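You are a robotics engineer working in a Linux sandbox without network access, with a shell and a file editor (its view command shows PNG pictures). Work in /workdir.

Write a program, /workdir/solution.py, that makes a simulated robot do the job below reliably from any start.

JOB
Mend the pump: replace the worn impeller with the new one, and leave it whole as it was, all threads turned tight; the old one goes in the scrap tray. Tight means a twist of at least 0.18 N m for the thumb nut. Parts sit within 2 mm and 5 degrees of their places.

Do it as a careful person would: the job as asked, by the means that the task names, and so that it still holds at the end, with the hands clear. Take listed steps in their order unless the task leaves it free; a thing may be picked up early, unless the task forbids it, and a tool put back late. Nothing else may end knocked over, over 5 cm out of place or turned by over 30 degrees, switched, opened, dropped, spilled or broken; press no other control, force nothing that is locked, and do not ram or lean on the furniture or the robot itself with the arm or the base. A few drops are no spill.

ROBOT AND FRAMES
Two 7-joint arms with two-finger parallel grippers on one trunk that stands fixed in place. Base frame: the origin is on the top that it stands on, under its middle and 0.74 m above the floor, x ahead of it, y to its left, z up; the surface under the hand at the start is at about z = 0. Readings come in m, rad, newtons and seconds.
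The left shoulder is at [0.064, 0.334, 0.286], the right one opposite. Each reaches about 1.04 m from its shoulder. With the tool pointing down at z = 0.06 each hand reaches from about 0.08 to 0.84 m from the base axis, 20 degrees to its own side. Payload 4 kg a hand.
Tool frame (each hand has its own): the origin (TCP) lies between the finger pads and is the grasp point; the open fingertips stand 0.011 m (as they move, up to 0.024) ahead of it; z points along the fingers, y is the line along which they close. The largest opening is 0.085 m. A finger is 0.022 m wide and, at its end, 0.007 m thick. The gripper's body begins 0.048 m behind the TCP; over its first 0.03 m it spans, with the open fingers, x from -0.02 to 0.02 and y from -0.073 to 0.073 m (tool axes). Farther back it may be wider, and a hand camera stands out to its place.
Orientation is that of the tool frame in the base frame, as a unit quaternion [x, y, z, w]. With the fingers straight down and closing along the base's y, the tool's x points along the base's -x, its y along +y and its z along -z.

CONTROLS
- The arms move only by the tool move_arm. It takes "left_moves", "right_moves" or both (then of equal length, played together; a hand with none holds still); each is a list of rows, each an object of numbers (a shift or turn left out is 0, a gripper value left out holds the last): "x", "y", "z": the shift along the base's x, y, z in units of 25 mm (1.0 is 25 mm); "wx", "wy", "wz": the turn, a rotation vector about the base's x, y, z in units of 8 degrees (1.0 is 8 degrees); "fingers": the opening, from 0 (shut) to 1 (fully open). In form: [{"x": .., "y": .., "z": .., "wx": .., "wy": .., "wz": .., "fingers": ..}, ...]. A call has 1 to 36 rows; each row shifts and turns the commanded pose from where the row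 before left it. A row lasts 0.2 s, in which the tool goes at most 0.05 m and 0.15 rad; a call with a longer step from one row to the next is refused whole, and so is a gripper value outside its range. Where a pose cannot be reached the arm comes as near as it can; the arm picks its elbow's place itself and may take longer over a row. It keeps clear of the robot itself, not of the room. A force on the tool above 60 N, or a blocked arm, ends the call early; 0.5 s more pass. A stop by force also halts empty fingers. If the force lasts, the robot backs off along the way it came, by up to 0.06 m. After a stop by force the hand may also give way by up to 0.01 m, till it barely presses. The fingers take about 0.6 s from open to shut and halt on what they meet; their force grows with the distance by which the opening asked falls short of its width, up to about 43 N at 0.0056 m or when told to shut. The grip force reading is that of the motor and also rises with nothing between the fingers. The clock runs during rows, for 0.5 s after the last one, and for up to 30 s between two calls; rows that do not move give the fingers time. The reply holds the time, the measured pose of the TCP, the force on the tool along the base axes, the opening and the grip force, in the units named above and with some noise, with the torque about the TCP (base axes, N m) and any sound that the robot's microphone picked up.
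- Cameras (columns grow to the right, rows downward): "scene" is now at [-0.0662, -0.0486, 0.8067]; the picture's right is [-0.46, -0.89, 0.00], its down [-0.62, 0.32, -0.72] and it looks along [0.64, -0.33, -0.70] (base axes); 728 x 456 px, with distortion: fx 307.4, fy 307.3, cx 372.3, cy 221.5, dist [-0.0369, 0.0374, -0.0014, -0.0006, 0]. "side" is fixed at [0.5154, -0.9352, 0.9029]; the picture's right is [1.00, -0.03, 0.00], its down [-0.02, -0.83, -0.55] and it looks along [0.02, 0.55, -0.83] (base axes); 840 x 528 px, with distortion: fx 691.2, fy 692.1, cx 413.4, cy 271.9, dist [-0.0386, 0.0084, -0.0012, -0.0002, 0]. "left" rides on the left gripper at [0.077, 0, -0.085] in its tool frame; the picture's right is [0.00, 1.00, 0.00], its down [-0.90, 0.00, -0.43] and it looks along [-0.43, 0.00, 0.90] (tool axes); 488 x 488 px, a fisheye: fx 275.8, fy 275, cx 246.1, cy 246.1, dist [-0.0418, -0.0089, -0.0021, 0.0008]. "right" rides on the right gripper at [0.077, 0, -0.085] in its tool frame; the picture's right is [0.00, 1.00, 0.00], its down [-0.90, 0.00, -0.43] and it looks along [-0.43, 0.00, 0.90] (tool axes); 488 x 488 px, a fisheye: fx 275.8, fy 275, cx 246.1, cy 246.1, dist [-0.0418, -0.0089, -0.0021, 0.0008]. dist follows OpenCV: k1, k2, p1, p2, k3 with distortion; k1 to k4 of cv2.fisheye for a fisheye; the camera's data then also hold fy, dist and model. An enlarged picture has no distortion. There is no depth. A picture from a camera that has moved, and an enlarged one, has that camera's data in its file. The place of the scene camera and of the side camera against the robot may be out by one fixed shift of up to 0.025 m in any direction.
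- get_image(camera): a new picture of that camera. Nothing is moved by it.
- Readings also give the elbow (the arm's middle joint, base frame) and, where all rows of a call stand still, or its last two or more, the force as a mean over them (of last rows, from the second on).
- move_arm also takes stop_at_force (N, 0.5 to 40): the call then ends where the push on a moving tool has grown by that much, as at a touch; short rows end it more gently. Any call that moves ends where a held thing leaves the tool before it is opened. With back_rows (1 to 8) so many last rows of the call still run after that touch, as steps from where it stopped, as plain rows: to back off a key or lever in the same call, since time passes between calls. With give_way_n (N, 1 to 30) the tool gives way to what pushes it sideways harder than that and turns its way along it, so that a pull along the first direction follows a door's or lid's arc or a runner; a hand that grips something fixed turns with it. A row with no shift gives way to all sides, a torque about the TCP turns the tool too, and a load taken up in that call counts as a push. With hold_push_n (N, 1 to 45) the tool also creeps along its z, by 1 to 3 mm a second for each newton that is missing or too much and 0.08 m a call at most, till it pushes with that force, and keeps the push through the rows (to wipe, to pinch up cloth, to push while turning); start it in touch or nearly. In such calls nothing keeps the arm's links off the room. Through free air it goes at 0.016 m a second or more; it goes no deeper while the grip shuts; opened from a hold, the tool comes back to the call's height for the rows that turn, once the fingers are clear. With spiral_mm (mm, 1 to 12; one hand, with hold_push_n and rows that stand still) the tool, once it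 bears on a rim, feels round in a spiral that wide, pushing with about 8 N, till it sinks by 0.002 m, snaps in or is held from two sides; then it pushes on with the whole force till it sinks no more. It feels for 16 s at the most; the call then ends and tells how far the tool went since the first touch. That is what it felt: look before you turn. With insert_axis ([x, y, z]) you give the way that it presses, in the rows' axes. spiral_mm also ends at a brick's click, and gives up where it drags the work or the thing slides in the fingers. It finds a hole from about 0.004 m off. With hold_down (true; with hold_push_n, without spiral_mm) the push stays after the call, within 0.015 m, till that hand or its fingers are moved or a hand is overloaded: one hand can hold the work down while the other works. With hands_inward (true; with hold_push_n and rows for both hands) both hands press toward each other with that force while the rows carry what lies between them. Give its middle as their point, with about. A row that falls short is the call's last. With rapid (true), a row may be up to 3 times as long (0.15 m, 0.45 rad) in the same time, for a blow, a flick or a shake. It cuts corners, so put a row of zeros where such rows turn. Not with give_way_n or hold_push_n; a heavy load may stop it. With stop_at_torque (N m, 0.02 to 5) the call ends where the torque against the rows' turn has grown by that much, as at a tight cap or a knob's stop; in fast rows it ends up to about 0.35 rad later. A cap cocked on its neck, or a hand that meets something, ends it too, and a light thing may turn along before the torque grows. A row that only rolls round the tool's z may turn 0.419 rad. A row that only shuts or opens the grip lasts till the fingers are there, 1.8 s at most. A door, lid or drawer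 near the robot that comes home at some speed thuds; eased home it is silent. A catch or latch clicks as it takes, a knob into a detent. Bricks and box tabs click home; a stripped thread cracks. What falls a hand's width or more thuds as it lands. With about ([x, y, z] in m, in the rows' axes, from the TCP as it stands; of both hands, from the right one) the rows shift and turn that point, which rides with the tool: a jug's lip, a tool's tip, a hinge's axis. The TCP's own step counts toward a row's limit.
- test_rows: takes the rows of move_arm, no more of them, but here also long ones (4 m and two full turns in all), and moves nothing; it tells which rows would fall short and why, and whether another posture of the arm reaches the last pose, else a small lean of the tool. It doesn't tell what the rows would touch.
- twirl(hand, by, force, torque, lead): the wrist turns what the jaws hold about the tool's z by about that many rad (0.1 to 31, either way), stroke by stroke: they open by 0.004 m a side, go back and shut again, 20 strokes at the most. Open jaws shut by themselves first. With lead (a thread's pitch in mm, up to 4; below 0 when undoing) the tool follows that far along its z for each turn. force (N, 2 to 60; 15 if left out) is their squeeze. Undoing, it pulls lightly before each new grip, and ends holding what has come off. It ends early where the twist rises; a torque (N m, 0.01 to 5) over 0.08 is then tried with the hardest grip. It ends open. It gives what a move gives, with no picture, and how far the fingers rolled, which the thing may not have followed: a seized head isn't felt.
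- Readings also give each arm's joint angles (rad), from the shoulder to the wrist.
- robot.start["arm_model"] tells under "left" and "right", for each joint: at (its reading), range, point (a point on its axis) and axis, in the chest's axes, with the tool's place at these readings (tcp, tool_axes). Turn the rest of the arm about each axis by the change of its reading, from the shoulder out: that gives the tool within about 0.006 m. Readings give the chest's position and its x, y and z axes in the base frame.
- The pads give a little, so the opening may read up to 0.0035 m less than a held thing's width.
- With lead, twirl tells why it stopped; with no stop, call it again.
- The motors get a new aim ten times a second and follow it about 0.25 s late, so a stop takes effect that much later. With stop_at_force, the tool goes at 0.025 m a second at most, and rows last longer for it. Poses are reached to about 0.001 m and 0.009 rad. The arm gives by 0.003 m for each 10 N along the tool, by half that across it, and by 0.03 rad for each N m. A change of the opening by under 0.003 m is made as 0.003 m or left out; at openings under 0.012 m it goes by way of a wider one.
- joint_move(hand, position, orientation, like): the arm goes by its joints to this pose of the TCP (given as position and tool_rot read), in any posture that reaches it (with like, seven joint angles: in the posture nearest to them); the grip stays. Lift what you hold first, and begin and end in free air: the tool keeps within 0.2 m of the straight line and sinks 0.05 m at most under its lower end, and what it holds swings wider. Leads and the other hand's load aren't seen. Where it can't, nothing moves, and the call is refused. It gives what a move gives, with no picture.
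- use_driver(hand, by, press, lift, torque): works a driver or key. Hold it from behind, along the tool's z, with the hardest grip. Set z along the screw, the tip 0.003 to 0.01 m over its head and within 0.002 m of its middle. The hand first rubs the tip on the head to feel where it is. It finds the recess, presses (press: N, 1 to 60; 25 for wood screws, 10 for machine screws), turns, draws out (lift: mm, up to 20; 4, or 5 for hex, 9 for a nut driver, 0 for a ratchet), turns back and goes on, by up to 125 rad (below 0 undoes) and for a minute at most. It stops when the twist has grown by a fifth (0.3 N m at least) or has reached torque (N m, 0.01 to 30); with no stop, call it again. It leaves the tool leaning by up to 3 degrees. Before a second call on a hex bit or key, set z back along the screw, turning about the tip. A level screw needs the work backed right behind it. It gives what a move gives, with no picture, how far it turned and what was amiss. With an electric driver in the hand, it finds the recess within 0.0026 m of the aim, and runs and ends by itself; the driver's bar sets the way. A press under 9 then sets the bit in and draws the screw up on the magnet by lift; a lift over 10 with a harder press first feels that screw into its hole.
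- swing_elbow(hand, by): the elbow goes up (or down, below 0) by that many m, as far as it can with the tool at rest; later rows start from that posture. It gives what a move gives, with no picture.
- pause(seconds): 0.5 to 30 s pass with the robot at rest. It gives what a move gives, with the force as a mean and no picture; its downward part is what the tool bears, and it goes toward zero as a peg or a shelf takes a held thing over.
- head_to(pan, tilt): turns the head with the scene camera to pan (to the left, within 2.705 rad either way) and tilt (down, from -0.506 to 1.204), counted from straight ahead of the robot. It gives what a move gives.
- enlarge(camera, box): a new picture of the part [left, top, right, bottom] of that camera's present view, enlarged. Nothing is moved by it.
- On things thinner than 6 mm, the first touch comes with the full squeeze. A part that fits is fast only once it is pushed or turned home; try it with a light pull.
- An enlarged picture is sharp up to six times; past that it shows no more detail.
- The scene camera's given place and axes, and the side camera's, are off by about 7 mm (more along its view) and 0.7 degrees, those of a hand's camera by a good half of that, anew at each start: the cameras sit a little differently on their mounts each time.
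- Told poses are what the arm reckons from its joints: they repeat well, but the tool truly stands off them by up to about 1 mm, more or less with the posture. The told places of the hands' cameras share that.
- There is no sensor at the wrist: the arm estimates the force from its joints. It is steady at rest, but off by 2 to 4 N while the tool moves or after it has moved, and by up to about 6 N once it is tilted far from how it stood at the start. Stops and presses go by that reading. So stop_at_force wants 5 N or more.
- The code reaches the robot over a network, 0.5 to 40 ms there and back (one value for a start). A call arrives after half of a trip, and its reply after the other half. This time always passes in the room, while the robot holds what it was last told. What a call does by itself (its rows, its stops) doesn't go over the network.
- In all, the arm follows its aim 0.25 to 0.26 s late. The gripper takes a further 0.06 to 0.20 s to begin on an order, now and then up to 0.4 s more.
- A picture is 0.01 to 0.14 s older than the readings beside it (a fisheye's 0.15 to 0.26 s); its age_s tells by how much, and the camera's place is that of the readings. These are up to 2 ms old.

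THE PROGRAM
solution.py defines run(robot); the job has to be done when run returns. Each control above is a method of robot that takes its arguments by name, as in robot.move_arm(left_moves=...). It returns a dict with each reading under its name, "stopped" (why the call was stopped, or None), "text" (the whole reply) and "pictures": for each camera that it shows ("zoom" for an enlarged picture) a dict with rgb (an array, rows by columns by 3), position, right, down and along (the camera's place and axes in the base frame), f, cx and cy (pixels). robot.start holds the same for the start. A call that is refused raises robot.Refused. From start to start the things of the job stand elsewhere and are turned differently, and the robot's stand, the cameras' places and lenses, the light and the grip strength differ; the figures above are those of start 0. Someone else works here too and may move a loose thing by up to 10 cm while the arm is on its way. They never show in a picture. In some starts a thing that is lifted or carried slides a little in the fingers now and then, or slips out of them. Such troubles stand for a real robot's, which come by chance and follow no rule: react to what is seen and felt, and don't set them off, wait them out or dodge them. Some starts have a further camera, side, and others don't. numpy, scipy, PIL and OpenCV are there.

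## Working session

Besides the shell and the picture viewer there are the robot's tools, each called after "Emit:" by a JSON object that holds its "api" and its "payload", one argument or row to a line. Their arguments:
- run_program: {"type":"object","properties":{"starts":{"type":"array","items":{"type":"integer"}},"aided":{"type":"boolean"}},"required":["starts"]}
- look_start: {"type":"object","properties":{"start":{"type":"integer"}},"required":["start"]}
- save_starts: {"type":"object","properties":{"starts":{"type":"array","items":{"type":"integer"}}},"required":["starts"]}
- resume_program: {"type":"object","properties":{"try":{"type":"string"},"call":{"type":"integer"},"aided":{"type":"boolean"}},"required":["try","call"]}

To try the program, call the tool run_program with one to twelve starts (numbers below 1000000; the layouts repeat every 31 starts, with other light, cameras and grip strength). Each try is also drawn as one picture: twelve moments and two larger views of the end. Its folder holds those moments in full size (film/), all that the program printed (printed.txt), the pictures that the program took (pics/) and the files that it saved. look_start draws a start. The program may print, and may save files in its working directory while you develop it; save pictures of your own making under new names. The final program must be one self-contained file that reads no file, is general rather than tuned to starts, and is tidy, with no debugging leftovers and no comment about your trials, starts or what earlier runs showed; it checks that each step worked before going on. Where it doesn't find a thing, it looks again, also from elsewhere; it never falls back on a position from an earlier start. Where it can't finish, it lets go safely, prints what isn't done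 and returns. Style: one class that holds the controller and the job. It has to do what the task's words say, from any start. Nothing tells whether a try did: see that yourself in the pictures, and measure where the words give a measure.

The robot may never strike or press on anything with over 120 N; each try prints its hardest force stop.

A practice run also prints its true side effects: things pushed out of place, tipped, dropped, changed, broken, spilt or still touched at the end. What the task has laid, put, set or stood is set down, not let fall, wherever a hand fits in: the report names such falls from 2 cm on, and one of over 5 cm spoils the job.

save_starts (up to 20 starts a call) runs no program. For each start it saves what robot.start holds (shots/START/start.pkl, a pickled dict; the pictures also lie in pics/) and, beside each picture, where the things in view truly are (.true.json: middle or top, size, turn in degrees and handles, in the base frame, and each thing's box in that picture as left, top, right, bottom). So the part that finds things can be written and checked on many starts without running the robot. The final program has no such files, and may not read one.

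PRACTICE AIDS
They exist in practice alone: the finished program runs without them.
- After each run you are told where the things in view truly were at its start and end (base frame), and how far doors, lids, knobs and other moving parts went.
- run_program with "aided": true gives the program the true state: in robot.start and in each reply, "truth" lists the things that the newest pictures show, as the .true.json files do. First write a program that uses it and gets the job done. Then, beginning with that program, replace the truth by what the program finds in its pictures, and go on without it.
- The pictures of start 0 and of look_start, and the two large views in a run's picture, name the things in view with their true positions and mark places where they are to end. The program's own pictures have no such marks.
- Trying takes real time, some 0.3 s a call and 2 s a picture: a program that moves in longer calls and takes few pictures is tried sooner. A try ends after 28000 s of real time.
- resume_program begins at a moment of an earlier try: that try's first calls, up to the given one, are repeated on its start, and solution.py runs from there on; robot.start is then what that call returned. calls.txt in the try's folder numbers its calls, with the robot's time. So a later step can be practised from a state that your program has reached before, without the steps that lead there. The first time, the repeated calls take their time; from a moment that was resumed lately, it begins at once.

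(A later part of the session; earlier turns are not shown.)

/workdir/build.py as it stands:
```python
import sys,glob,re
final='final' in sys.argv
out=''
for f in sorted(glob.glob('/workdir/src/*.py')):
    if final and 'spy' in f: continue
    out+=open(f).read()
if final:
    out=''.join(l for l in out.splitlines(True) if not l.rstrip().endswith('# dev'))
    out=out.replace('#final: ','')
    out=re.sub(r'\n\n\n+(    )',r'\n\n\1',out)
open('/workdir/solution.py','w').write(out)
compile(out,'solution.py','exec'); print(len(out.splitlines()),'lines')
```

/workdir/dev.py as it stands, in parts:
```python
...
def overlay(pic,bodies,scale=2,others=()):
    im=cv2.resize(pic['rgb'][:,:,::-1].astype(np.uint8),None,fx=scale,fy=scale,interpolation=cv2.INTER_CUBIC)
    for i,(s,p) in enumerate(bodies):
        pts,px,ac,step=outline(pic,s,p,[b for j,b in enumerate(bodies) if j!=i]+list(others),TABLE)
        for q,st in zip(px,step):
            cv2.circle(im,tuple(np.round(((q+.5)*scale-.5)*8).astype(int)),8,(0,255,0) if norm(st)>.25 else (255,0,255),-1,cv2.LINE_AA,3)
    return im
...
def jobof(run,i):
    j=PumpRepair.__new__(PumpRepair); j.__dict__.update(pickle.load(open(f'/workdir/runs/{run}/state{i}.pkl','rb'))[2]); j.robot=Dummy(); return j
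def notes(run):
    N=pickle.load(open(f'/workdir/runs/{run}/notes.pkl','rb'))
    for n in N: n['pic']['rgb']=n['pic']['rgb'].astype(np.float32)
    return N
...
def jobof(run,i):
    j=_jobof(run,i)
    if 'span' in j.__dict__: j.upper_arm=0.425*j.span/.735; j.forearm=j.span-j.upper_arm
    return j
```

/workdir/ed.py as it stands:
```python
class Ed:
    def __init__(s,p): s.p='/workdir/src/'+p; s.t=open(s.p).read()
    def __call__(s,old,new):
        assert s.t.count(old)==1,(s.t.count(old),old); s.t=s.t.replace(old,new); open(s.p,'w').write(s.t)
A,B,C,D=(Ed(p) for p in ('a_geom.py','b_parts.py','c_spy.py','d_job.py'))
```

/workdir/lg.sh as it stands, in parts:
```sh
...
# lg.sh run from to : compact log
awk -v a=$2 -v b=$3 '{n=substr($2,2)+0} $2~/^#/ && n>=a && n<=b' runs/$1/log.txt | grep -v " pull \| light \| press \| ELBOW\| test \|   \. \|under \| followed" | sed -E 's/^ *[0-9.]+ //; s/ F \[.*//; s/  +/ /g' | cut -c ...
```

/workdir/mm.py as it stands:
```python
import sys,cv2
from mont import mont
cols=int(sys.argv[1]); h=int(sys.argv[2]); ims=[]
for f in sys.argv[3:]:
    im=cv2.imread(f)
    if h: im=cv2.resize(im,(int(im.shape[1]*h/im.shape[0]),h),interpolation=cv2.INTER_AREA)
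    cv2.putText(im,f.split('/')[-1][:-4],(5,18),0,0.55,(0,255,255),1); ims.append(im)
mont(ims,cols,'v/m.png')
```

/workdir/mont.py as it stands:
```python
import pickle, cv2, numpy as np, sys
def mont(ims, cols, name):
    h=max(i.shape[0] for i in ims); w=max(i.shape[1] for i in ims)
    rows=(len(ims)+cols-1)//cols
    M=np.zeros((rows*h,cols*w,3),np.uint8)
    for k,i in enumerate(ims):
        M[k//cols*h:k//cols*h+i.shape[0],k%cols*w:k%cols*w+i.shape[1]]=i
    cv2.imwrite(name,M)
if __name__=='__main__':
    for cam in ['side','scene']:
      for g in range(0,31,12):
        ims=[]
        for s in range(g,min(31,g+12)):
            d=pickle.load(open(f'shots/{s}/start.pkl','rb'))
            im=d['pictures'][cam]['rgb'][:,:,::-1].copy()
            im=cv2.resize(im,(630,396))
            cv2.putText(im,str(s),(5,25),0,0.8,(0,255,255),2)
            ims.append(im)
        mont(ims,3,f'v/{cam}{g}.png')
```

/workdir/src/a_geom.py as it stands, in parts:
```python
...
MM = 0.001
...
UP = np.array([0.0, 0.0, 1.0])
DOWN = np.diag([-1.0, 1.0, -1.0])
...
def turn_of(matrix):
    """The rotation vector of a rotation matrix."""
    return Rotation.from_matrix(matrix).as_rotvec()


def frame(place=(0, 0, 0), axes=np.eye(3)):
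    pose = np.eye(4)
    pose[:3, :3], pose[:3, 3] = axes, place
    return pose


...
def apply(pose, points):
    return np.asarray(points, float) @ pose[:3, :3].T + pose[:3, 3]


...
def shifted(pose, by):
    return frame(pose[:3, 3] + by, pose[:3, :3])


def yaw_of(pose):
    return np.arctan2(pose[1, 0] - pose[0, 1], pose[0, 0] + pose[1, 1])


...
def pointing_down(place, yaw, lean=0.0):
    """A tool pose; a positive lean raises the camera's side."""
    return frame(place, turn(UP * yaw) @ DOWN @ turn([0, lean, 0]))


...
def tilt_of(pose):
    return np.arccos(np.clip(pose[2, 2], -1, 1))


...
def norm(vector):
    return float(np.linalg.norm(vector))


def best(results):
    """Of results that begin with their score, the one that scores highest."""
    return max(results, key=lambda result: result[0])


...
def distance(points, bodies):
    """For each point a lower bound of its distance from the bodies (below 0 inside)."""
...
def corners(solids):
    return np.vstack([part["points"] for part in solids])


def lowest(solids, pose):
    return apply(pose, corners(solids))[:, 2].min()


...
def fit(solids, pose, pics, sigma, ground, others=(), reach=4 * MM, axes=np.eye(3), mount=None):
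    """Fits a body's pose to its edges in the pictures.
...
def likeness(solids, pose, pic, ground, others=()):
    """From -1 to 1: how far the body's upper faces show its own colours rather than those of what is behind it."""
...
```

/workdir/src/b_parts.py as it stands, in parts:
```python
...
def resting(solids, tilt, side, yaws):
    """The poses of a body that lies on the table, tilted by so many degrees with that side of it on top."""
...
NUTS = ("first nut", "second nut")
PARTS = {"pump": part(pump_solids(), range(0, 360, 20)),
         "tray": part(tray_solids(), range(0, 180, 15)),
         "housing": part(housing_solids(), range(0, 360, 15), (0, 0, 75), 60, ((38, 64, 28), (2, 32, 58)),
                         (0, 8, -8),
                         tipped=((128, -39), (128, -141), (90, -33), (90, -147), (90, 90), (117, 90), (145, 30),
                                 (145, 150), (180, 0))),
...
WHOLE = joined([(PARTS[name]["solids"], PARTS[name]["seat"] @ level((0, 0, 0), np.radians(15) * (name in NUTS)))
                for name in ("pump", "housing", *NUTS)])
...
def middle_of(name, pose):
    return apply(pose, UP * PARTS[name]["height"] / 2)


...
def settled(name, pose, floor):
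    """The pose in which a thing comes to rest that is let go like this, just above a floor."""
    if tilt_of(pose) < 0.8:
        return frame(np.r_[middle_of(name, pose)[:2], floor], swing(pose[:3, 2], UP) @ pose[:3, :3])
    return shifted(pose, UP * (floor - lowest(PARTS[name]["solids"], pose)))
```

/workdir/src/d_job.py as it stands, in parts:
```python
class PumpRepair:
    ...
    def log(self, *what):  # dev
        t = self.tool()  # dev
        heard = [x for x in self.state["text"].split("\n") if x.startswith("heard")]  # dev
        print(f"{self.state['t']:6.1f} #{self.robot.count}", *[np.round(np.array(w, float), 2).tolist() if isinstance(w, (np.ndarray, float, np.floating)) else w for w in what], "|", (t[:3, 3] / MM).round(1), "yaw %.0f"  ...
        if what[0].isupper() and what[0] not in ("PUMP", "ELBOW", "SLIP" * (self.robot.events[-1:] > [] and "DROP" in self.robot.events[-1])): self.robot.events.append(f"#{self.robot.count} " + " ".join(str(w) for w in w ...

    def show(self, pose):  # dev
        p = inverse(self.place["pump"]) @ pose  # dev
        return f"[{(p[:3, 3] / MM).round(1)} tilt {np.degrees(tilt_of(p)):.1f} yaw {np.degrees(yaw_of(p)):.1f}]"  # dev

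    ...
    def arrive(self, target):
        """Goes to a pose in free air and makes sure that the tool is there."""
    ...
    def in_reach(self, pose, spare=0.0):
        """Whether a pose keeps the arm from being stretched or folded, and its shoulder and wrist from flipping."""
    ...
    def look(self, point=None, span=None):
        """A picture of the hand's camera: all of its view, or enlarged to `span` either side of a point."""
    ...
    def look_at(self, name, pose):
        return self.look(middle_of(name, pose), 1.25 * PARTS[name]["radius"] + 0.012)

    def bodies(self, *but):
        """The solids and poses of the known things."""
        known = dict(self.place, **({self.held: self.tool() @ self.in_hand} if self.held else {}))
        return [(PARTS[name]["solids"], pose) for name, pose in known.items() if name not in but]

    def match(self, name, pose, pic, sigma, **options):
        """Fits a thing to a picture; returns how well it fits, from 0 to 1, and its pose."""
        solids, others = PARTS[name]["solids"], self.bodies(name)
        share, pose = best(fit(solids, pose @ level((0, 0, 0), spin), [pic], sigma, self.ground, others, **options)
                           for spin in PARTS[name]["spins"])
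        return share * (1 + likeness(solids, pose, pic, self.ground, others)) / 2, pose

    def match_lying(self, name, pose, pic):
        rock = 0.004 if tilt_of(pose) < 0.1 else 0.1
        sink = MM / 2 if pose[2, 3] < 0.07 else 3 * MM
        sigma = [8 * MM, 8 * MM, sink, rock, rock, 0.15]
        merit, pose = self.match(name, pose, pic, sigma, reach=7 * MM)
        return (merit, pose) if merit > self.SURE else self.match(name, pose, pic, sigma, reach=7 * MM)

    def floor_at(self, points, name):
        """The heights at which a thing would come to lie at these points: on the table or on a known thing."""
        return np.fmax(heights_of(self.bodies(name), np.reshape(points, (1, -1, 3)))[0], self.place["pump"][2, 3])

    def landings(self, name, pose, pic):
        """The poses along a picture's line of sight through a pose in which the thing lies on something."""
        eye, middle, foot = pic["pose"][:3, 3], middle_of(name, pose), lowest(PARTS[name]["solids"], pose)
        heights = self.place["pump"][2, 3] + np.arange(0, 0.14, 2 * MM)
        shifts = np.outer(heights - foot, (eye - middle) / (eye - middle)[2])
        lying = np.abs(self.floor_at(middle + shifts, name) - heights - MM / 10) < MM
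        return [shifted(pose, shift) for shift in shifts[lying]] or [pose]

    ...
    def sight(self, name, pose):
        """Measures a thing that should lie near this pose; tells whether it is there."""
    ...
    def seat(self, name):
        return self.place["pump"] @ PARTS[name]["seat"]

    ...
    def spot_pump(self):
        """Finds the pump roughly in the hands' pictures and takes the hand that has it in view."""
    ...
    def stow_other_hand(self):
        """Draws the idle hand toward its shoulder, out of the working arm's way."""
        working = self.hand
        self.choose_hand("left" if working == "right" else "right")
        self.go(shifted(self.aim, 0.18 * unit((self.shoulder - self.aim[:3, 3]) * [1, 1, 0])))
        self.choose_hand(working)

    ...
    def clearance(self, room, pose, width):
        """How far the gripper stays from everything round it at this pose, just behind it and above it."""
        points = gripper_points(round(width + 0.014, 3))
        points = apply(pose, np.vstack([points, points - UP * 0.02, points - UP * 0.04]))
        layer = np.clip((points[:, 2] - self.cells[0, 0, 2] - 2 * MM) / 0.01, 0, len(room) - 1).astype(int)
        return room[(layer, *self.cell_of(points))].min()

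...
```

View /workdir/v/m.png

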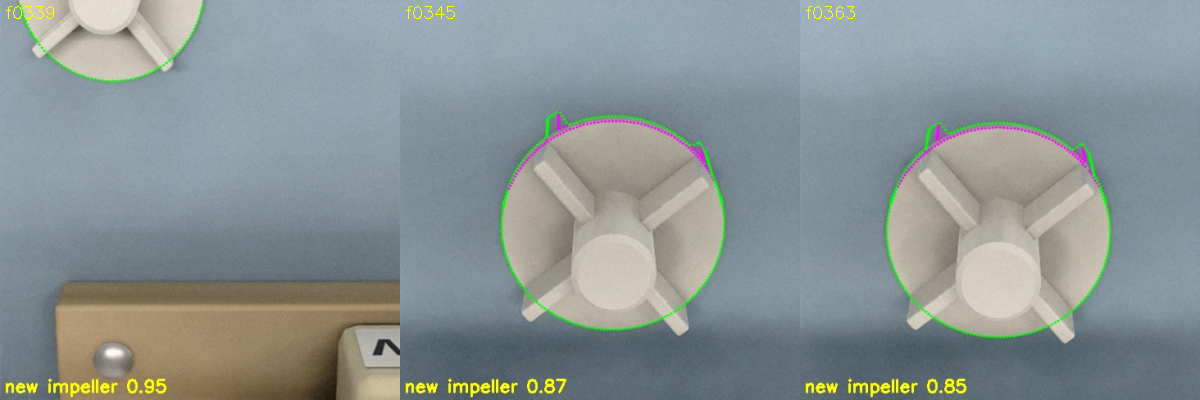

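```bash
cd /workdir && sed -E 's/^ *[0-9.]+ //; s/ F \[.*//; s/  +/ /g' runs/031_start13/log.txt | grep -v " pull \| light \| press \| ELBOW" | awk '/STEP 2/{p=1} p' | cut -c1-210 | head -90
```

```text
=== STEP 2 call 234
#234 grasp housing 0 12.79 | [ 633.3 -615.8 69.2] yaw -165
#241 sight housing [[ 0. 0.2 74.5] tilt 0.0 yaw 0.0] 0.91 [0.91] | [ 593.8 -452.3 180.3] yaw 45
#245 grip housing | [ 594. -452.8 135.4] yaw 45
#251 test [14.98, -0.1] every row is in reach | [ 594.5 -452.6 193. ] yaw 45
#257 held housing [-0.32, 0.0, 60.88] -> [-0.46, 0.13, 60.38] [-0.02, -0.17] 0.81 | [ 393.8 -317.5 150.9] yaw 15
#259 under 548 0 | [ 393.8 -317.5 150.9] yaw 15
#261 touch [0.68, -0.7, -0.44] | [ 394.1 -317.2 60. ] yaw 15
#265 sight housing [[-236.3 -45.5 -0.2] tilt 0.1 yaw -29.8] 0.93 [0.93] | [ 393.8 -317. 104.5] yaw 15
=== STEP 3 call 266
#266 grasp worn impeller 0 11.2 | [ 393.8 -316.9 104.6] yaw 15
#272 sight worn impeller [[ 0.2 0. 79.3] tilt 0.4 yaw -0.2] 0.91 [0.91] | [ 593.2 -452.5 164.1] yaw 45
#276 grip worn impeller | [ 594. -452.4 119.3] yaw 45
#283 . | [ 593.7 -452.3 132. ] yaw 45
#286 DROP worn impeller | [ 593.5 -452.4 152.2] yaw 45
#286 . | [ 593.3 -452.3 183.7] yaw 45
#286 SLIP worn impeller [[ -0.6 -0.4 143.7] tilt 0.4 yaw -0.2] | [ 593.3 -452.3 183.7] yaw 45
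#290 sight worn impeller [[-0.2 0.4 80.3] tilt 0.3 yaw -1.5] 0.92 [0.92] | [ 593.7 -451.7 213.9] yaw 45
#290 grasp worn impeller 0 11.2 | [ 593.7 -451.7 213.9] yaw 45
#294 sight worn impeller [[ 0.1 0.3 80.1] tilt 0.5 yaw -1.8] 0.92 [0.92] | [ 593.6 -451.9 164.6] yaw 45
#298 grip worn impeller | [ 594. -452.7 120.1] yaw 45
#308 sight tray [[215.9 26.9 0.3] tilt 0.0 yaw 154.4] 0.88 [0.88] | [ 749.2 -565.1 113.5] yaw 45
#310 held worn impeller [-0.32, 0.0, 39.99] -> [-0.76, -0.17, 39.94] [0.51, -0.03] 0.85 | [ 749.3 -565.1 113.6] yaw 45
#312 touch [0.42, 0.01, 0.52] | [ 749.1 -565.3 44.3] yaw 45
#316 sight worn impeller [[192.6 31.6 3.4] tilt 0.3 yaw -1.2] 0.88 [0.88] | [ 743.4 -563.7 103.6] yaw 45
=== STEP 4 call 317
#317 grasp new impeller 0 32.0 | [ 743.4 -563.7 103.7] yaw 45
#324 sight new impeller [[-130.9 -84.5 -0.7] tilt 0.2 yaw 55.6] 0.98 [0.98] | [ 442.5 -421.4 84.1] yaw 45
#328 grip new impeller | [ 442.1 -419.2 38.7] yaw 45
#334 seat [[ 0.2 0. 80. ] tilt 0.0 yaw -0.0] 0.81 | [ 594.6 -451.1 144.9] yaw 45
#336 held new impeller [0.35, 0.0, 39.41] -> [0.56, -0.35, 39.03] [1.0, 0.52] 0.88 | [ 594.6 -451.1 144.8] yaw 45
#340 before [-0.02, 0.48, 16.18] [-0.44, -0.77] | [ 594.9 -451.2 136.2] yaw 45
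#341 touch [0.08, 0.08, 0.28] | [ 595. -451.6 120.3] yaw 45
#352 . | [ 594.7 -451.7 118.6] yaw 45
#357 seated new impeller [[ 0.1 0.3 79.1] tilt 0.5 yaw 55.6] 0.98 | [ 594.8 -451.5 160.8] yaw 45
=== STEP 5 call 358
#358 grasp housing 0 78.4 | [ 594.8 -451.4 160.9] yaw 45
#364 sight housing [[-248.7 -85.2 -0.1] tilt 0.1 yaw -17.2] 0.18 [0.02, 0.18, 0.1, 0.1, 0.11, 0.14, 0.13, 0.13, 0.11, 0.16] | [ 394. -317.3 104.6] yaw 15
#364 FIND housing | [ 394. -317.3 104.6] yaw 15
#370 find housing 0.7 [[-255.7 -101.6 0. ] tilt 0.0 yaw -30.0] | [ 394.2 -317.1 270.1] yaw 45
#372 sight housing [[-251. -98.8 -0. ] tilt 0.1 yaw -32.3] 0.8 [0.8] | [ 394.2 -317.1 270.1] yaw 45
#372 grasp housing 0 64.79 | [ 394.2 -317.1 270.1] yaw 45
#378 sight housing [[-250.8 -98.9 -0.2] tilt 0.1 yaw -32.2] 0.93 [0.93] | [ 346.1 -344.4 104.5] yaw 13
#382 grip housing | [ 347. -344.8 59.2] yaw 13
#386 DROP housing | [ 347. -344.7 200.7] yaw 13
#386 . | [ 577. -444.7 199.7] yaw 43
#386 SLIP housing [[-17.8 -7.5 140.4] tilt 0.6 yaw -2.3] | [ 577. -444.7 199.7] yaw 43
#390 sight housing [[-68. -22.8 58.2] tilt 78.1 yaw -74.9] 0.35 [0.07, 0.22, 0.2, 0.28, 0.22, 0.18, 0.35, 0.23, 0.17, 0.15, 0.24, 0.24, 0.21, 0.21, 0.23, 0.37] | [ 576.8 -444.8 230.5] yaw 43
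#390 FIND housing | [ 576.8 -444.8 230.5] yaw 43
#394 find housing 0.64 [[-70.2 -12. 41.5] tilt 117.0 yaw 165.0] | [ 576. -445.3 271. ] yaw 45
#396 sight housing [[-67.6 -17.8 107.5] tilt 131.0 yaw 44.7] 0.39 [0.22, 0.23, 0.22, 0.25, 0.25, 0.21, 0.2, 0.17, 0.22, 0.2, 0.23, 0.27, 0.2, 0.28, 0.22, 0.39] | [ 576. -445.4 271. ] yaw 45
#396 find housing 0.54 [[-43.1 28.2 41.5] tilt 117.0 yaw -55.0] | [ 576. -445.4 271. ] yaw 45
#398 sight housing [[-57.9 -20.7 58.2] tilt 77.9 yaw -36.8] 0.45 [0.18, 0.26, 0.23, 0.22, 0.17, 0.24, 0.18, 0.16, 0.22, 0.45, 0.22, 0.17, 0.2, 0.18, 0.46] | [ 576. -445.4 271. ] yaw 45
#398 find housing 0.54 [[-91.6 21.8 50.8] tilt 128.0 yaw -95.0] | [ 576. -445.4 271. ] yaw 45
#400 sight housing [[-48.5 -3.5 76. ] tilt 137.4 yaw -51.0] 0.29 [0.2, 0.24, 0.16, 0.21, 0.17, 0.22, 0.23, 0.2, 0.29, 0.2, 0.3] | [ 576. -445.3 271. ] yaw 45
#407 find housing 0.65 [[-69.8 8.8 41.5] tilt 117.0 yaw -55.0] | [ 576. -445.6 271.1] yaw 108
#409 sight housing [[-63.3 8.3 29.1] tilt 75.1 yaw -59.4] 0.25 [0.18, 0.18, 0.18, 0.14, 0.22, 0.24, 0.16, 0.18, 0.17, 0.23, 0.14, 0.18, 0.25, 0.28] | [ 576. -445.6 271.1] yaw 108
#409 find housing 0.59 [[-87.4 -31.4 41.5] tilt 117.0 yaw 165.0] | [ 576. -445.6 271.1] yaw 108
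#411 sight housing [[-60.9 -2.1 81.2] tilt 170.5 yaw -169.0] 0.28 [0.17, 0.18, 0.19, 0.17, 0.2, 0.18, 0.13, 0.23, 0.27, 0.15, 0.23, 0.15, 0.17, 0.28, 0.15, 0.24] | [ 576. -445.6 271.1] yaw 108
#411 find housing 0.52 [[-117.8 -4.8 29.1] tilt 90.0 yaw 85.0] | [ 576. -445.6 271.1] yaw 108
#413 sight housing [[-66.6 2.4 29.2] tilt 93.0 yaw -99.2] 0.29 [0.16, 0.29, 0.27, 0.2, 0.24, 0.23, 0.23, 0.19, 0.21, 0.24, 0.27, 0.21, 0.27] | [ 576. -445.6 271.1] yaw 108
#420 find housing 0.62 [[-70.2 -8.7 29.1] tilt 90.0 yaw -75.0] | [ 558.3 -487.9 271.3] yaw 171
#422 sight housing [[-72.2 -2.3 41.6] tilt 127.8 yaw -98.2] 0.24 [0.23, 0.24, 0.16, 0.19, 0.12, 0.24, 0.23, 0.21, 0.19, 0.11, 0.18, 0.19, 0.15, 0.2, 0.14, 0.24] | [ 558.3 -487.8 271.3] yaw 171
#422 find housing 0.56 [[-108.5 -44.6 41.5] tilt 117.0 yaw 165.0] | [ 558.3 -487.8 271.3] yaw 171
#424 sight housing [[-92.3 -19.3 75.1] tilt 140.6 yaw 50.1] 0.25 [0.19, 0.25, 0.16, 0.25, 0.11, 0.2, 0.2, 0.13, 0.25, 0.21, 0.2, 0.18, 0.17, 0.2, 0.27] | [ 558.3 -487.9 271.3] yaw 171
#424 find housing 0.49 [[-118.6 18.1 41.5] tilt 117.0 yaw 65.0] | [ 558.3 -487.9 271.3] yaw 171
#426 sight housing [[-66. -5.1 79.2] tilt 176.3 yaw 31.4] 0.24 [0.19, 0.2, 0.24, 0.17, 0.23, 0.2, 0.18, 0.24, 0.15, 0.22, 0.16, 0.17, 0.2, 0.13, 0.28] | [ 558.3 -487.8 271.3] yaw 171
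#433 find housing 0.6 [[-23.3 -22.2 50.8] tilt 128.0 yaw -115.0] | [ 438.2 -325.7 270.5] yaw -126
#435 sight housing [[-33.8 -18.2 66.8] tilt 131.1 yaw -102.2] 0.3 [0.3, 0.28, 0.24, 0.27, 0.22, 0.25, 0.26, 0.26, 0.26, 0.26] | [ 438.2 -325.7 270.5] yaw -126
#435 find housing 0.53 [[ -5.1 -67.7 42.2] tilt 90.0 yaw -55.0] | [ 438.2 -325.7 270.5] yaw -126
#437 sight housing [[-36.9 -10.9 77.3] tilt 145.9 yaw -81.5] 0.36 [0.12, 0.32, 0.36, 0.35, 0.3, 0.28, 0.26, 0.22, 0.29, 0.27, 0.24, 0.19, 0.32] | [ 438.2 -325.7 270.5] yaw -126
#437 find housing 0.52 [[-233.3 142.1 42.2] tilt 90.0 yaw 65.0] | [ 438.2 -325.7 270.5] yaw -126
#439 sight housing [[-233.1 144.2 42.1] tilt 88.4 yaw 63.2] 0.29 [0.29, 0.26, 0.27, 0.24, 0.26, 0.26, 0.23, 0.27, 0.22, 0.27] | [ 438.2 -325.7 270.5] yaw -126
#446 find housing 0.61 [[-97.7 27.4 60.9] tilt 145.0 yaw -75.0] | [ 664.7 -593.9 270.6] yaw 45
#448 sight housing [[-85.1 10.5 60.9] tilt 152.0 yaw 128.1] 0.31 [0.17, 0.21, 0.15, 0.27, 0.15, 0.23, 0.15, 0.17, 0.15, 0.27, 0.25, 0.31, 0.17, 0.3] | [ 664.7 -593.9 270.6] yaw 45
#448 find housing 0.54 [[-101.7 -18.4 42.2] tilt 90.0 yaw 65.0] | [ 664.7 -593.9 270.6] yaw 45
#450 sight housing [[-96.9 -17.7 42.2] tilt 89.5 yaw 53.5] 0.25 [0.2, 0.21, 0.15, 0.2, 0.15, 0.25, 0.15, 0.14, 0.24, 0.24, 0.15, 0.2, 0.19, 0.24] | [ 664.7 -593.9 270.6] yaw 45
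#450 find housing 0.52 [[-139.9 14.8 29.1] tilt 90.0 yaw 65.0] | [ 664.7 -593.9 270.6] yaw 45
#452 sight housing [[-86.6 8.4 60.9] tilt 143.8 yaw -62.4] 0.29 [0.14, 0.19, 0.14, 0.2, 0.12, 0.26, 0.15, 0.24, 0.29, 0.15, 0.23, 0.26, 0.13, 0.29] | [ 664.7 -593.9 270.6] yaw 45
#459 find housing 0.65 [[-73.3 16.4 60.9] tilt 145.0 yaw -75.0] | [ 558.6 -487.8 270.7] yaw 108
#461 sight housing [[-82.9 -20.9 58.1] tilt 75.1 yaw -63.0] 0.37 [0.09, 0.19, 0.19, 0.22, 0.37, 0.17, 0.16, 0.16, 0.15, 0.17, 0.16, 0.17, 0.23, 0.35] | [ 558.6 -487.8 270.7] yaw 108
#461 find housing 0.58 [[-92. -25.3 42.2] tilt 90.0 yaw 45.0] | [ 558.6 -487.8 270.7] yaw 108
#463 sight housing [[-92.9 0.5 73.7] tilt 139.1 yaw 68.4] 0.21 [0.2, 0.21, 0.19, 0.16, 0.11, 0.18, 0.08, 0.15, 0.19, 0.21, 0.11, 0.16, 0.17, 0.15, 0.2, 0.2, 0.2] | [ 558.6 -487.8 270.7] yaw 108
#463 find housing 0.49 [[-124.2 19.8 41.5] tilt 117.0 yaw 25.0] | [ 558.6 -487.8 270.7] yaw 108
#465 sight housing [[-58.1 4.9 66.8] tilt 132.3 yaw 68.2] 0.26 [0.13, 0.17, 0.22, 0.19, 0.22, 0.26, 0.19, 0.19, 0.21, 0.19, 0.17, 0.19, 0.19, 0.28] | [ 558.6 -487.8 270.7] yaw 108
#472 find housing 0.58 [[-30.9 -24.1 60.9] tilt 145.0 yaw -55.0] | [ 438.4 -325.7 270.4] yaw 171
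#474 sight housing [[-54.1 -19. 60.9] tilt 138.0 yaw 31.7] 0.41 [0.36, 0.36, 0.2, 0.41, 0.29, 0.28, 0.26, 0.23, 0.39, 0.43] | [ 438.4 -325.7 270.4] yaw 171
#474 find housing 0.48 [[-17.2 -66.9 41.5] tilt 117.0 yaw 165.0] | [ 438.4 -325.7 270.4] yaw 171
#476 sight housing [[-27. -49.2 42.2] tilt 99.0 yaw -51.2] 0.47 [0.34, 0.38, 0.45, 0.41, 0.31, 0.24, 0.44, 0.4, 0.43, 0.47, 0.45] | [ 438.4 -325.7 270.4] yaw 171
#476 grasp housing 0 0.0 | [ 438.4 -325.7 270.4] yaw 171
```

```bash
cd /workdir && sed -E 's/^ *[0-9.]+ //; s/ F \[.*//; s/  +/ /g' runs/031_start13/log.txt | grep -v " pull \| light \| press \| ELBOW" | awk '/^#476 grasp/{p=1} p' | cut -c1-210 | head -60; ls runs/031_start13/f05*.jpg
```

```text
#476 grasp housing 0 0.0 | [ 438.4 -325.7 270.4] yaw 171
#483 sight housing [[-72.5 25.3 66.8] tilt 122.5 yaw -119.7] 0.25 [0.2, 0.2, 0.19, 0.23, 0.16, 0.22, 0.24, 0.25, 0.21, 0.16, 0.12, 0.25] | [ 551.5 -438.5 219.2] yaw 45
#483 FIND housing | [ 551.5 -438.5 219.2] yaw 45
#489 find housing 0.65 [[-56.3 24.6 60.9] tilt 145.0 yaw -75.0] | [ 540.6 -468.1 270.8] yaw 45
#491 sight housing [[-67.6 -17.3 104.8] tilt 124.8 yaw 41.9] 0.56 [0.19, 0.19, 0.23, 0.28, 0.21, 0.21, 0.2, 0.17, 0.17, 0.18, 0.14, 0.22, 0.21, 0.56] | [ 540.6 -468.1 270.8] yaw 45
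#491 grasp housing 0 0.0 | [ 540.6 -468.1 270.8] yaw 45
#497 sight housing [[-67.4 -17.3 103.9] tilt 124.8 yaw 41.8] 0.54 [0.54, 0.29, 0.28, 0.19, 0.22, 0.2, 0.17, 0.23, 0.17, 0.23, 0.21, 0.53] | [ 557.7 -429.8 269.7] yaw 45
#498 test [151.3, 18.0] every row is in reach | [ 557.7 -429.8 269.7] yaw 45
#499 LEANING housing 0.06 18.0 12.0 8424 | [ 557.7 -429.8 269.7] yaw 45
#506 grip housing | [ 533.8 -416.8 101.9] yaw 152
#508 test [-105.02, 54.0] every row is in reach | [ 534. -417.2 122. ] yaw 151
#515 SLID housing | [ 458.4 -274.7 148.1] yaw -105
#515 held housing [0.86, -0.0, -1.86] -> [0.07, 0.61, -3.15] [33.86, -0.79] 0.55 | [ 458.4 -274.7 148.1] yaw -105
#517 under 254 161 | [ 458.4 -274.7 148. ] yaw -105
#518 test [-45.02, 54.0] every row is in reach | [ 458.4 -274.7 148. ] yaw -105
#525 SLID housing | [ 379. -373.5 147.1] yaw -45
#525 held housing [0.07, 0.61, -3.15] -> [0.08, 0.43, -3.54] [33.78, -0.76] 0.53 | [ 379. -373.5 147.1] yaw -45
#527 under 251 167 | [ 379. -373.5 147.2] yaw -45
Traceback (most recent call last):
 File "solution.py", line 1642, in work
 self.persist(*steps[0][1:])
 ~~~~~~~~~~~~^^^^^^^^^^^^^^^
 File "solution.py", line 1610, in persist
 return step(name)
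 File "solution.py", line 1547, in fit_housing
 self.take(name)
 ~~~~~~~~~^^^^^^
 File "solution.py", line 1254, in take
 self.park()
 ~~~~~~~~~^^
 File "solution.py", line 1358, in park
 spot, yaw = self.parking_spot()
 ~~~~~~~~~~~~~~~~~^^
 File "solution.py", line 1352, in parking_spot
 raise RuntimeError(f"there is no room to set the {self.held} down")
RuntimeError: there is no room to set the housing down

#529 touch [1.26, -0.08, -90.6] | [ 379.9 -373.5 55.6] yaw -45
runs/031_start13/f0515.jpg
runs/031_start13/f0525.jpg
```

```bash
cd /workdir && ls runs/031_start13/pics | tail -8 | tr '\n' ' '; f=$(ls runs/031_start13/pics/*right.png | tail -1); python3 mm.py 3 480 runs/031_start13/f0497.jpg runs/031_start13/f0525.jpg $f
```

```text
569_zoom.json 569_zoom.png 571_right.json 571_right.png 579_zoom.json 579_zoom.png 582_right.json 582_right.png 
```

View /workdir/v/m.png

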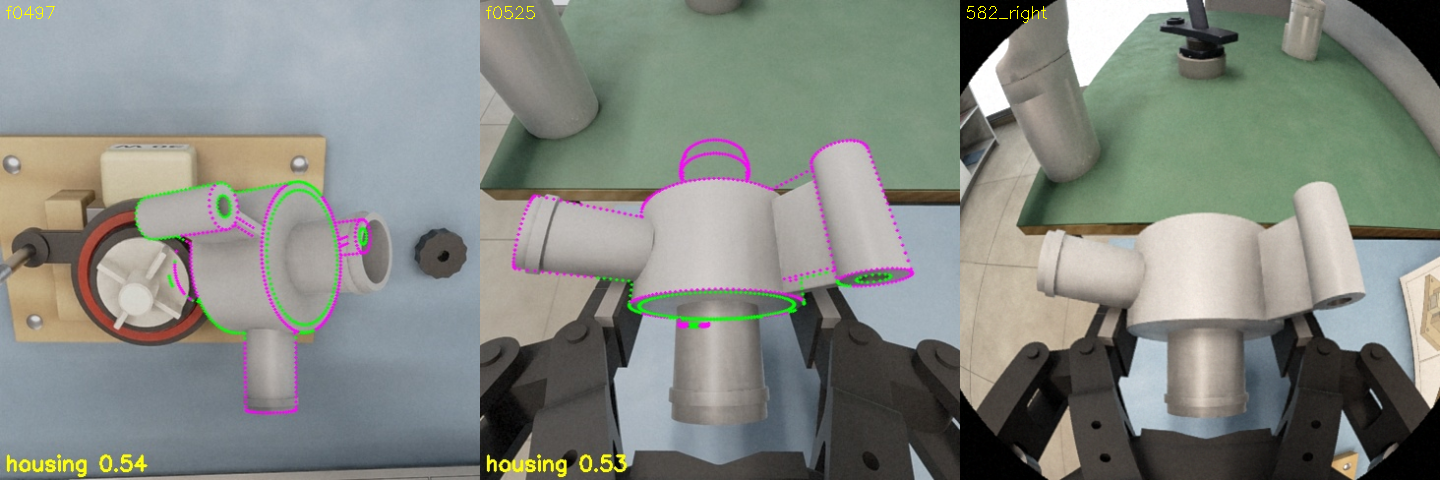

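```bash
cd /workdir && for r in runs/0*; do [ -f $r/log.txt ] || continue; awk -v r=$r '/DROP/{d=$2} /SLIP/{ if ($2!=d) print r, $0}' $r/log.txt; done | sed -E 's/ \| .*//; s/  +/ /g' | cut -c1-140; ls runs | wc -l; ls runs | cut -c1-3 | uniq -c | tr '\n' ' '
```

```text
runs/024_start10 504.6 #358 SLIP first nut [[-168.9 -11.1 156.5] tilt 0.2 yaw -35.8]
runs/026_start10 515.7 #372 SLIP first nut [[-153.4 -11.9 156.5] tilt 0.4 yaw 10.8]
runs/026_start2 516.2 #386 SLIP worn impeller [[ 68.8 -23.3 194.2] tilt 0.4 yaw -0.5]
runs/026_start7 559.0 #394 SLIP first nut [[-152. -80.8 157.2] tilt 0.3 yaw -33.9]
runs/028_start21 495.1 #352 SLIP housing [[-228.7 64.9 140.4] tilt 0.1 yaw -0.0]
runs/030_start0 369.4 #267 SLIP housing [[-39.4 20. 140.2] tilt 0.1 yaw 0.1]
87
      1 003       1 004       1 005       1 006       1 007       1 008       1 009       1 010       1 011       1 012       1 013       1 014       1 015       1 016       2 017       1 018       1 019       1 020       1 021       1 022      12 023       1 024       1 025       4 026      12 027      12 028       6 029       8 030      10 031 
```

```bash
cd /workdir && cp -r src src_v3 && cat > /tmp/e1.py <<'EOF'
import sys; sys.path.insert(0,'/workdir')
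from ed import *
B('''def part(solids, yaws, seat=(0, 0, 0), grip=0, holds=((0, 0, 0),), spins=(0,), tipped=()):''',
  '''def part(solids, yaws, seat=(0, 0, 0), grip=0, holds=((0, 0, 0),), spins=(0,), tipped=(), waist=0):''')
B('''    fit starts from; tipped: (tilt, side) of the ways in which it may lie after a fall.
    """
    points = corners(solids)
''','''    fit starts from; tipped: (tilt, side) of the ways in which it may lie on the table after a fall;
    waist: the height about which it looks much the same when it is turned over.
    """
    points, sides = corners(solids), range(0, 360, 30) if len(yaws) > 1 else (0,)
''')
B('''                radius=np.linalg.norm(points[:, :2], axis=1).max(), height=points[:, 2].max())''',
'''                propped=[pose for tilt, side in product(range(25, 180, 26), sides)
                         for pose in resting(solids, tilt, side, range(0, 360, 20))],
                turned_over=frame(UP * 2 * waist * MM, DOWN), height=points[:, 2].max(),
                radius=np.linalg.norm(points[:, :2], axis=1).max())''')
B('''                                 (145, 150), (180, 0))),''','''                                 (145, 150), (180, 0)), waist=17),''')
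B('''tipped=((127, 45), (90, 0), (180, 0)))''','''tipped=((127, 45), (90, 0), (180, 0)), waist=7)''')
B('''tipped=((90, 15), (180, 0)))''','''tipped=((90, 15), (180, 0)), waist=8.5)''')
D('''        return share * (1 + likeness(solids, pose, pic, self.ground, others)) / 2, pose
''','''        sunk = lowest(solids, pose) < self.place["pump"][2, 3] - 4 * MM
        return 0.0 if sunk else share * (1 + likeness(solids, pose, pic, self.ground, others)) / 2, pose
''')
D('''    def match_lying(self, name, pose, pic):
        rock = 0.004 if tilt_of(pose) < 0.1 else 0.1
        sink = MM / 2 if pose[2, 3] < 0.07 else 3 * MM
        sigma = [8 * MM, 8 * MM, sink, rock, rock, 0.15]
''','''    def match_lying(self, name, pose, pic, propped=False):
        rock = 0.25 if propped else 0.004 if tilt_of(pose) < 0.1 else 0.1
        sink = 15 * MM if propped else MM / 2 if pose[2, 3] < 0.07 else 3 * MM
        sigma = [8 * MM, 8 * MM, sink, rock, rock, 0.15]
''')
D('''        eye, middle, foot = pic["pose"][:3, 3], middle_of(name, pose), lowest(PARTS[name]["solids"], pose)
        heights = self.place["pump"][2, 3] + np.arange(0, 0.14, 2 * MM)
        shifts = np.outer(heights - foot, (eye - middle) / (eye - middle)[2])
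        lying = np.abs(self.floor_at(middle + shifts, name) - heights - MM / 10) < MM
        return [shifted(pose, shift) for shift in shifts[lying]] or [pose]

    def hits(self, name, pic, near, radius, fallen=False):
        """Where a picture may show a thing, best first: upright or, if fallen, anyhow; `near` is on its floor."""
        kind = PARTS[name]
        rests = [shifted(rest, UP * near[2]) for rest in kind["upright"] + kind["tipped"] * fallen]
''','''        ray, points = pic["pose"][:3, 3] - middle_of(name, pose), apply(pose, corners(PARTS[name]["solids"]))
        shifts = np.outer(self.place["pump"][2, 3] + np.arange(0, 0.13, 2 * MM) - points[:, 2].min(), ray / ray[2])
        gaps = distance((points + shifts[:, None]).reshape(-1, 3), self.bodies(name)).reshape(len(shifts), -1)
        free = (gaps > -0.7 * MM).all(1)
        return [shifted(pose, shift) for shift in shifts[free & ~np.r_[False, free[:-1]]]] or [pose]

    def hits(self, name, pic, near, radius, ways=("upright",)):
        """Where a picture may show a thing that lies in one of these ways, best first; `near` is on its floor."""
        kind = PARTS[name]
        rests = [shifted(rest, UP * near[2]) for way in ways for rest in kind[way]]
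''')
D('''        pic = self.look_at(name, pose)
        fits = [self.match_lying(name, pose, pic)]
        if fits[0][0] < self.SURE:
            foot = np.r_[middle_of(name, pose)[:2], lowest(PARTS[name]["solids"], pose)]
            fits += [self.match_lying(name, guess, pic) for _, hit in self.hits(name, pic, foot, 0, fallen=True)[:8]
                     for guess in self.landings(name, hit, pic)]
        merit, pose = best(fits)
        if merit < self.SURE and name != "tray":
            propped = self.match(name, pose, pic, [8 * MM, 8 * MM, 15 * MM, 0.25, 0.25, 0.15], reach=7 * MM)
            merit, pose = propped if propped[0] > merit + 0.08 else (merit, pose)
            fits.append(propped)  # dev
''','''        pic = self.look_at(name, pose)
        foot = np.r_[middle_of(name, pose)[:2], lowest(PARTS[name]["solids"], pose)]
        fits = [self.match_lying(name, pose, pic)]
        if fits[0][0] < self.SURE or tilt_of(pose) > 0.2:
            fits += [self.match_lying(name, guess, pic) for _, hit in self.hits(name, pic, foot, 0, ON_THE_FLAT)[:8]
                     for guess in self.landings(name, hit, pic)]
        merit, pose = best(fits)
        if merit < self.SURE and name != "tray":
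            guesses = [self.landings(name, hit, pic)[-1] for _, hit in self.hits(name, pic, foot, 0, ["propped"])[:10]]
            propped = best(self.match_lying(name, guess, pic, True) for guess in (pose, *guesses))
            propped = best([propped, self.match_lying(name, propped[1] @ PARTS[name]["turned_over"], pic, True)])
            merit, pose = propped if propped[0] > merit + 0.08 else (merit, pose)
            fits.append(propped)  # dev
''')
D('''self.hits(name, pic, spot, 0.3, fallen=True)''','''self.hits(name, pic, spot, 0.3, ON_THE_FLAT)''')
B('''LOBE = np.radians(30)
''','''LOBE = np.radians(30)
ON_THE_FLAT = ("upright", "tipped")
''')
EOF
python3 /tmp/e1.py && cat > t19.py <<'EOF'
from dev import *
from multiprocessing import Pool
import io
def one(a):
    run,state,n=a
    j=jobof(run,state); j.robot.out=io.StringIO()
    note=[x for x in NS[run] if x['n']==n][0]; name=note['name']
    for k in list(j.place):
        if k==name: j.place.pop(k); continue
    known=[k for k in j.place]
    for solids,pose in note['others']:
        for k in known:
            if len(PARTS[k]['solids'])==len(solids) and PARTS[k]['solids'][0]['colour']==solids[0]['colour']:
                j.place[k]=pose; known.remove(k); break
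    j.look_at=lambda *a: note['pic']
    j.log=lambda *w: out.append(w)
    out=[]; t=time.time()
    guess=settled(name,frame(note['best'][0][:3,3]),lowest(PARTS[name]['solids'],note['best'][0]))
    guess=shifted(guess,(middle_of(name,note['best'][0])-middle_of(name,guess))*[1,1,0])
    ok=j.sight(name,guess)
    w=out[-1]
    im=overlay(note['pic'],[(PARTS[name]['solids'],j.place[name])] if ok else [],1,j.bodies(name))
    return f"{run} {n} was {note['best'][1]:.2f} now {w[3]:.2f} {w[2]} flat {w[4][:-1].max(initial=0):.2f} {time.time()-t:.0f}s",im
if __name__=='__main__':
    jobs=[(sys.argv[1],int(sys.argv[2]),int(n)) for n in sys.argv[3:]]
    NS={r:notes(r) for r in {j[0] for j in jobs}}
    ims=[]
    with Pool(2) as p:
        for s,im in p.imap(one,jobs): print(s,flush=True); ims.append(cv2.resize(im,(360,360)))
    mont(ims,4,'v/m.png')
EOF
OMP_NUM_THREADS=1 timeout 570 python3 t19.py 031_start13 5 390 396 409 422 435 448 461 474 483 491 497 463
```

```text
031_start13 390 was 0.35 now 0.24 [[-42.8 -22.4 118.4] tilt 146.9 yaw -55.0] flat 0.24 28s
031_start13 396 was 0.39 now 0.90 [[-40.8  -9.6  85. ] tilt 55.3 yaw -9.2] flat 0.28 31s
031_start13 409 was 0.25 now 0.26 [[-54.6  -7.4  80.8] tilt 163.9 yaw 165.5] flat 0.26 37s
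031_start13 422 was 0.24 now 0.88 [[-40.9  -9.5  84.8] tilt 55.3 yaw -9.0] flat 0.22 38s
031_start13 435 was 0.30 now 0.89 [[-41.1  -9.5  85. ] tilt 55.4 yaw -9.5] flat 0.28 28s
031_start13 448 was 0.31 now 0.31 [[-24.2 -15.  103.8] tilt 56.4 yaw -16.4] flat 0.23 34s
031_start13 461 was 0.37 now 0.91 [[-40.4  -9.3  85.3] tilt 55.6 yaw -9.2] flat 0.24 36s
031_start13 474 was 0.41 now 0.85 [[-40.7  -9.6  84.7] tilt 55.5 yaw -9.6] flat 0.25 26s
031_start13 483 was 0.25 now 0.87 [[-40.9  -9.5  84.9] tilt 55.3 yaw -9.2] flat 0.29 36s
031_start13 491 was 0.56 now 0.85 [[-40.7  -9.4  85. ] tilt 55.3 yaw -9.3] flat 0.24 37s
031_start13 497 was 0.54 now 0.87 [[-40.6  -9.5  84.8] tilt 55.3 yaw -9.1] flat 0.23 29s
031_start13 463 was 0.21 now 0.92 [[-40.5  -9.2  85.1] tilt 55.6 yaw -9.2] flat 0.21 38s
```

```bash
cd /workdir && cat > /tmp/e2.py <<'EOF'
import sys; sys.path.insert(0,'/workdir')
from ed import *
D('''        """Finds the pump roughly in the hands' pictures and takes the hand that has it in view."""''',
  '''        """Finds the pump roughly in the hands' pictures and takes the hand on whose side it stands."""''')
D('''                    found.append((score + share, hand, pose, pic, ground))
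''','''                    across = pose[1, 3] * np.sign(self.shoulder[1]) < -0.05
                    found.append((score + share - across, hand, pose, pic, ground))
''')
D('''    def survey(self):
        """Measures the pump and the camera's mount from four sides, and maps the table."""
        wide, near = [self.spot_pump()], []
        self.stow_other_hand()
        pump = self.place["pump"]
        self.yaw = yaw_of(pump) + np.pi / 2 * self.winding
        self.arrive(frame(np.r_[pump[:2, 3], self.aim[2, 3]], self.aim[:3, :3]))
        for angle, aside in ((-40, 0.05), (40, -0.06), (120, 0.06), (195, -0.05)):
            view = pointing_down(apply(pump, [0, 0, 0.23]), self.yaw + self.winding * np.radians(angle))
            self.arrive(view @ frame([-0.015, aside, 0]))
            near.append(self.look(apply(pump, [0, 0, 0.08]), 0.1))
            wide.append(self.look())
            self.log("view")  # dev
        share, pump = fit(WHOLE, pump, near, [0.02, 0.02, 1e-4, 1e-5, 1e-5, 0.1], self.ground, reach=10 * MM,
                          mount=self.mount)
        self.log("PUMP", pump[:3, 3] / MM, np.degrees(yaw_of(pump)), share, self.mount[:3, 3] / MM, np.degrees(turn_of(self.mount[:3, :3])))  # dev
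        if share < self.FOUND:
            raise RuntimeError("the pump does not look as it should from near by")
        self.place["pump"], self.yaw = pump, yaw_of(pump) + np.pi / 2 * self.winding
        self.place.update({name: self.seat(name) for name in ("housing", "worn impeller", *NUTS)})
''','''    def measure_pump(self):
        """Measures the pump and the camera's mount from four sides; returns the wide pictures taken there."""
        pump = self.place["pump"]
        self.arrive(frame(np.r_[pump[:2, 3], self.aim[2, 3]], self.aim[:3, :3]))
        for height in (0.23, 0.26, 0.21):
            self.yaw, self.mount, near, wide = yaw_of(pump) + np.pi / 2 * self.winding, np.eye(4), [], []
            for angle, aside in ((-40, 0.05), (40, -0.06), (120, 0.06), (195, -0.05)):
                view = pointing_down(apply(pump, UP * height), self.yaw + self.winding * np.radians(angle))
                self.arrive(view @ frame([-0.015, aside, 0]))
                near.append(self.look(apply(pump, UP * 0.08), 0.1))
                wide.append(self.look())
                self.log("view")  # dev
            for reach in (20 * MM, 10 * MM, 5 * MM):
                share, pump = fit(WHOLE, pump, near, [0.02, 0.02, 1e-4, 1e-5, 1e-5, 0.1], self.ground, reach=reach,
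                                  mount=self.mount)
            self.log("PUMP", pump[:3, 3] / MM, np.degrees(yaw_of(pump)), share, self.mount[:3, 3] / MM, np.degrees(turn_of(self.mount[:3, :3])))  # dev
            if share > 0.55:
                self.place["pump"], self.yaw = pump, yaw_of(pump) + np.pi / 2 * self.winding
                return wide
        raise RuntimeError("the pump does not look as it should from near by")

    def survey(self):
        """Finds the things of the job and maps the table."""
        wide = [self.spot_pump()]
        self.stow_other_hand()
        wide += self.measure_pump()
        pump = self.place["pump"]
        self.place.update({name: self.seat(name) for name in ("housing", "worn impeller", *NUTS)})
''')
D('''        for again in (-0.6 * np.sign(lean) * (rest > 0.6), 0):
''','''        for again, margin in ((-0.6 * np.sign(lean) * (rest > 0.6), 0.02), (0, 0.02), (0, 7 * MM)):
''')
D('''                    if all(self.in_reach(pose, 0.02) and self.clearance(room, pose, self.hold_width) > 0.02
''','''                    if all(self.in_reach(pose, margin) and self.clearance(room, pose, self.hold_width) > margin
''')
EOF
python3 /tmp/e2.py && python3 build.py && cat drops.json
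```

```text
1670 lines
{"per_step":1,"rate":0.035,"parts":["nut","housing","impeller"]}
```

```bash
cd /workdir && cat > /tmp/e3.py <<'EOF'
import sys; sys.path.insert(0,'/workdir')
from ed import *
D('''        self.log("sight", name, self.show(pose), merit, np.array([f[0] for f in fits]))  # dev
        if merit > self.FOUND:
            self.place[name] = pose
        return merit > self.FOUND
''','''        self.log("sight", name, self.show(pose), merit, np.array([f[0] for f in fits]))  # dev
        found = merit > self.FOUND + 0.15 * (tilt_of(pose) > 0.2)
        if found:
            self.place[name] = pose
        return found
''')
EOF
python3 /tmp/e3.py && python3 build.py
```

```text
1671 lines
```

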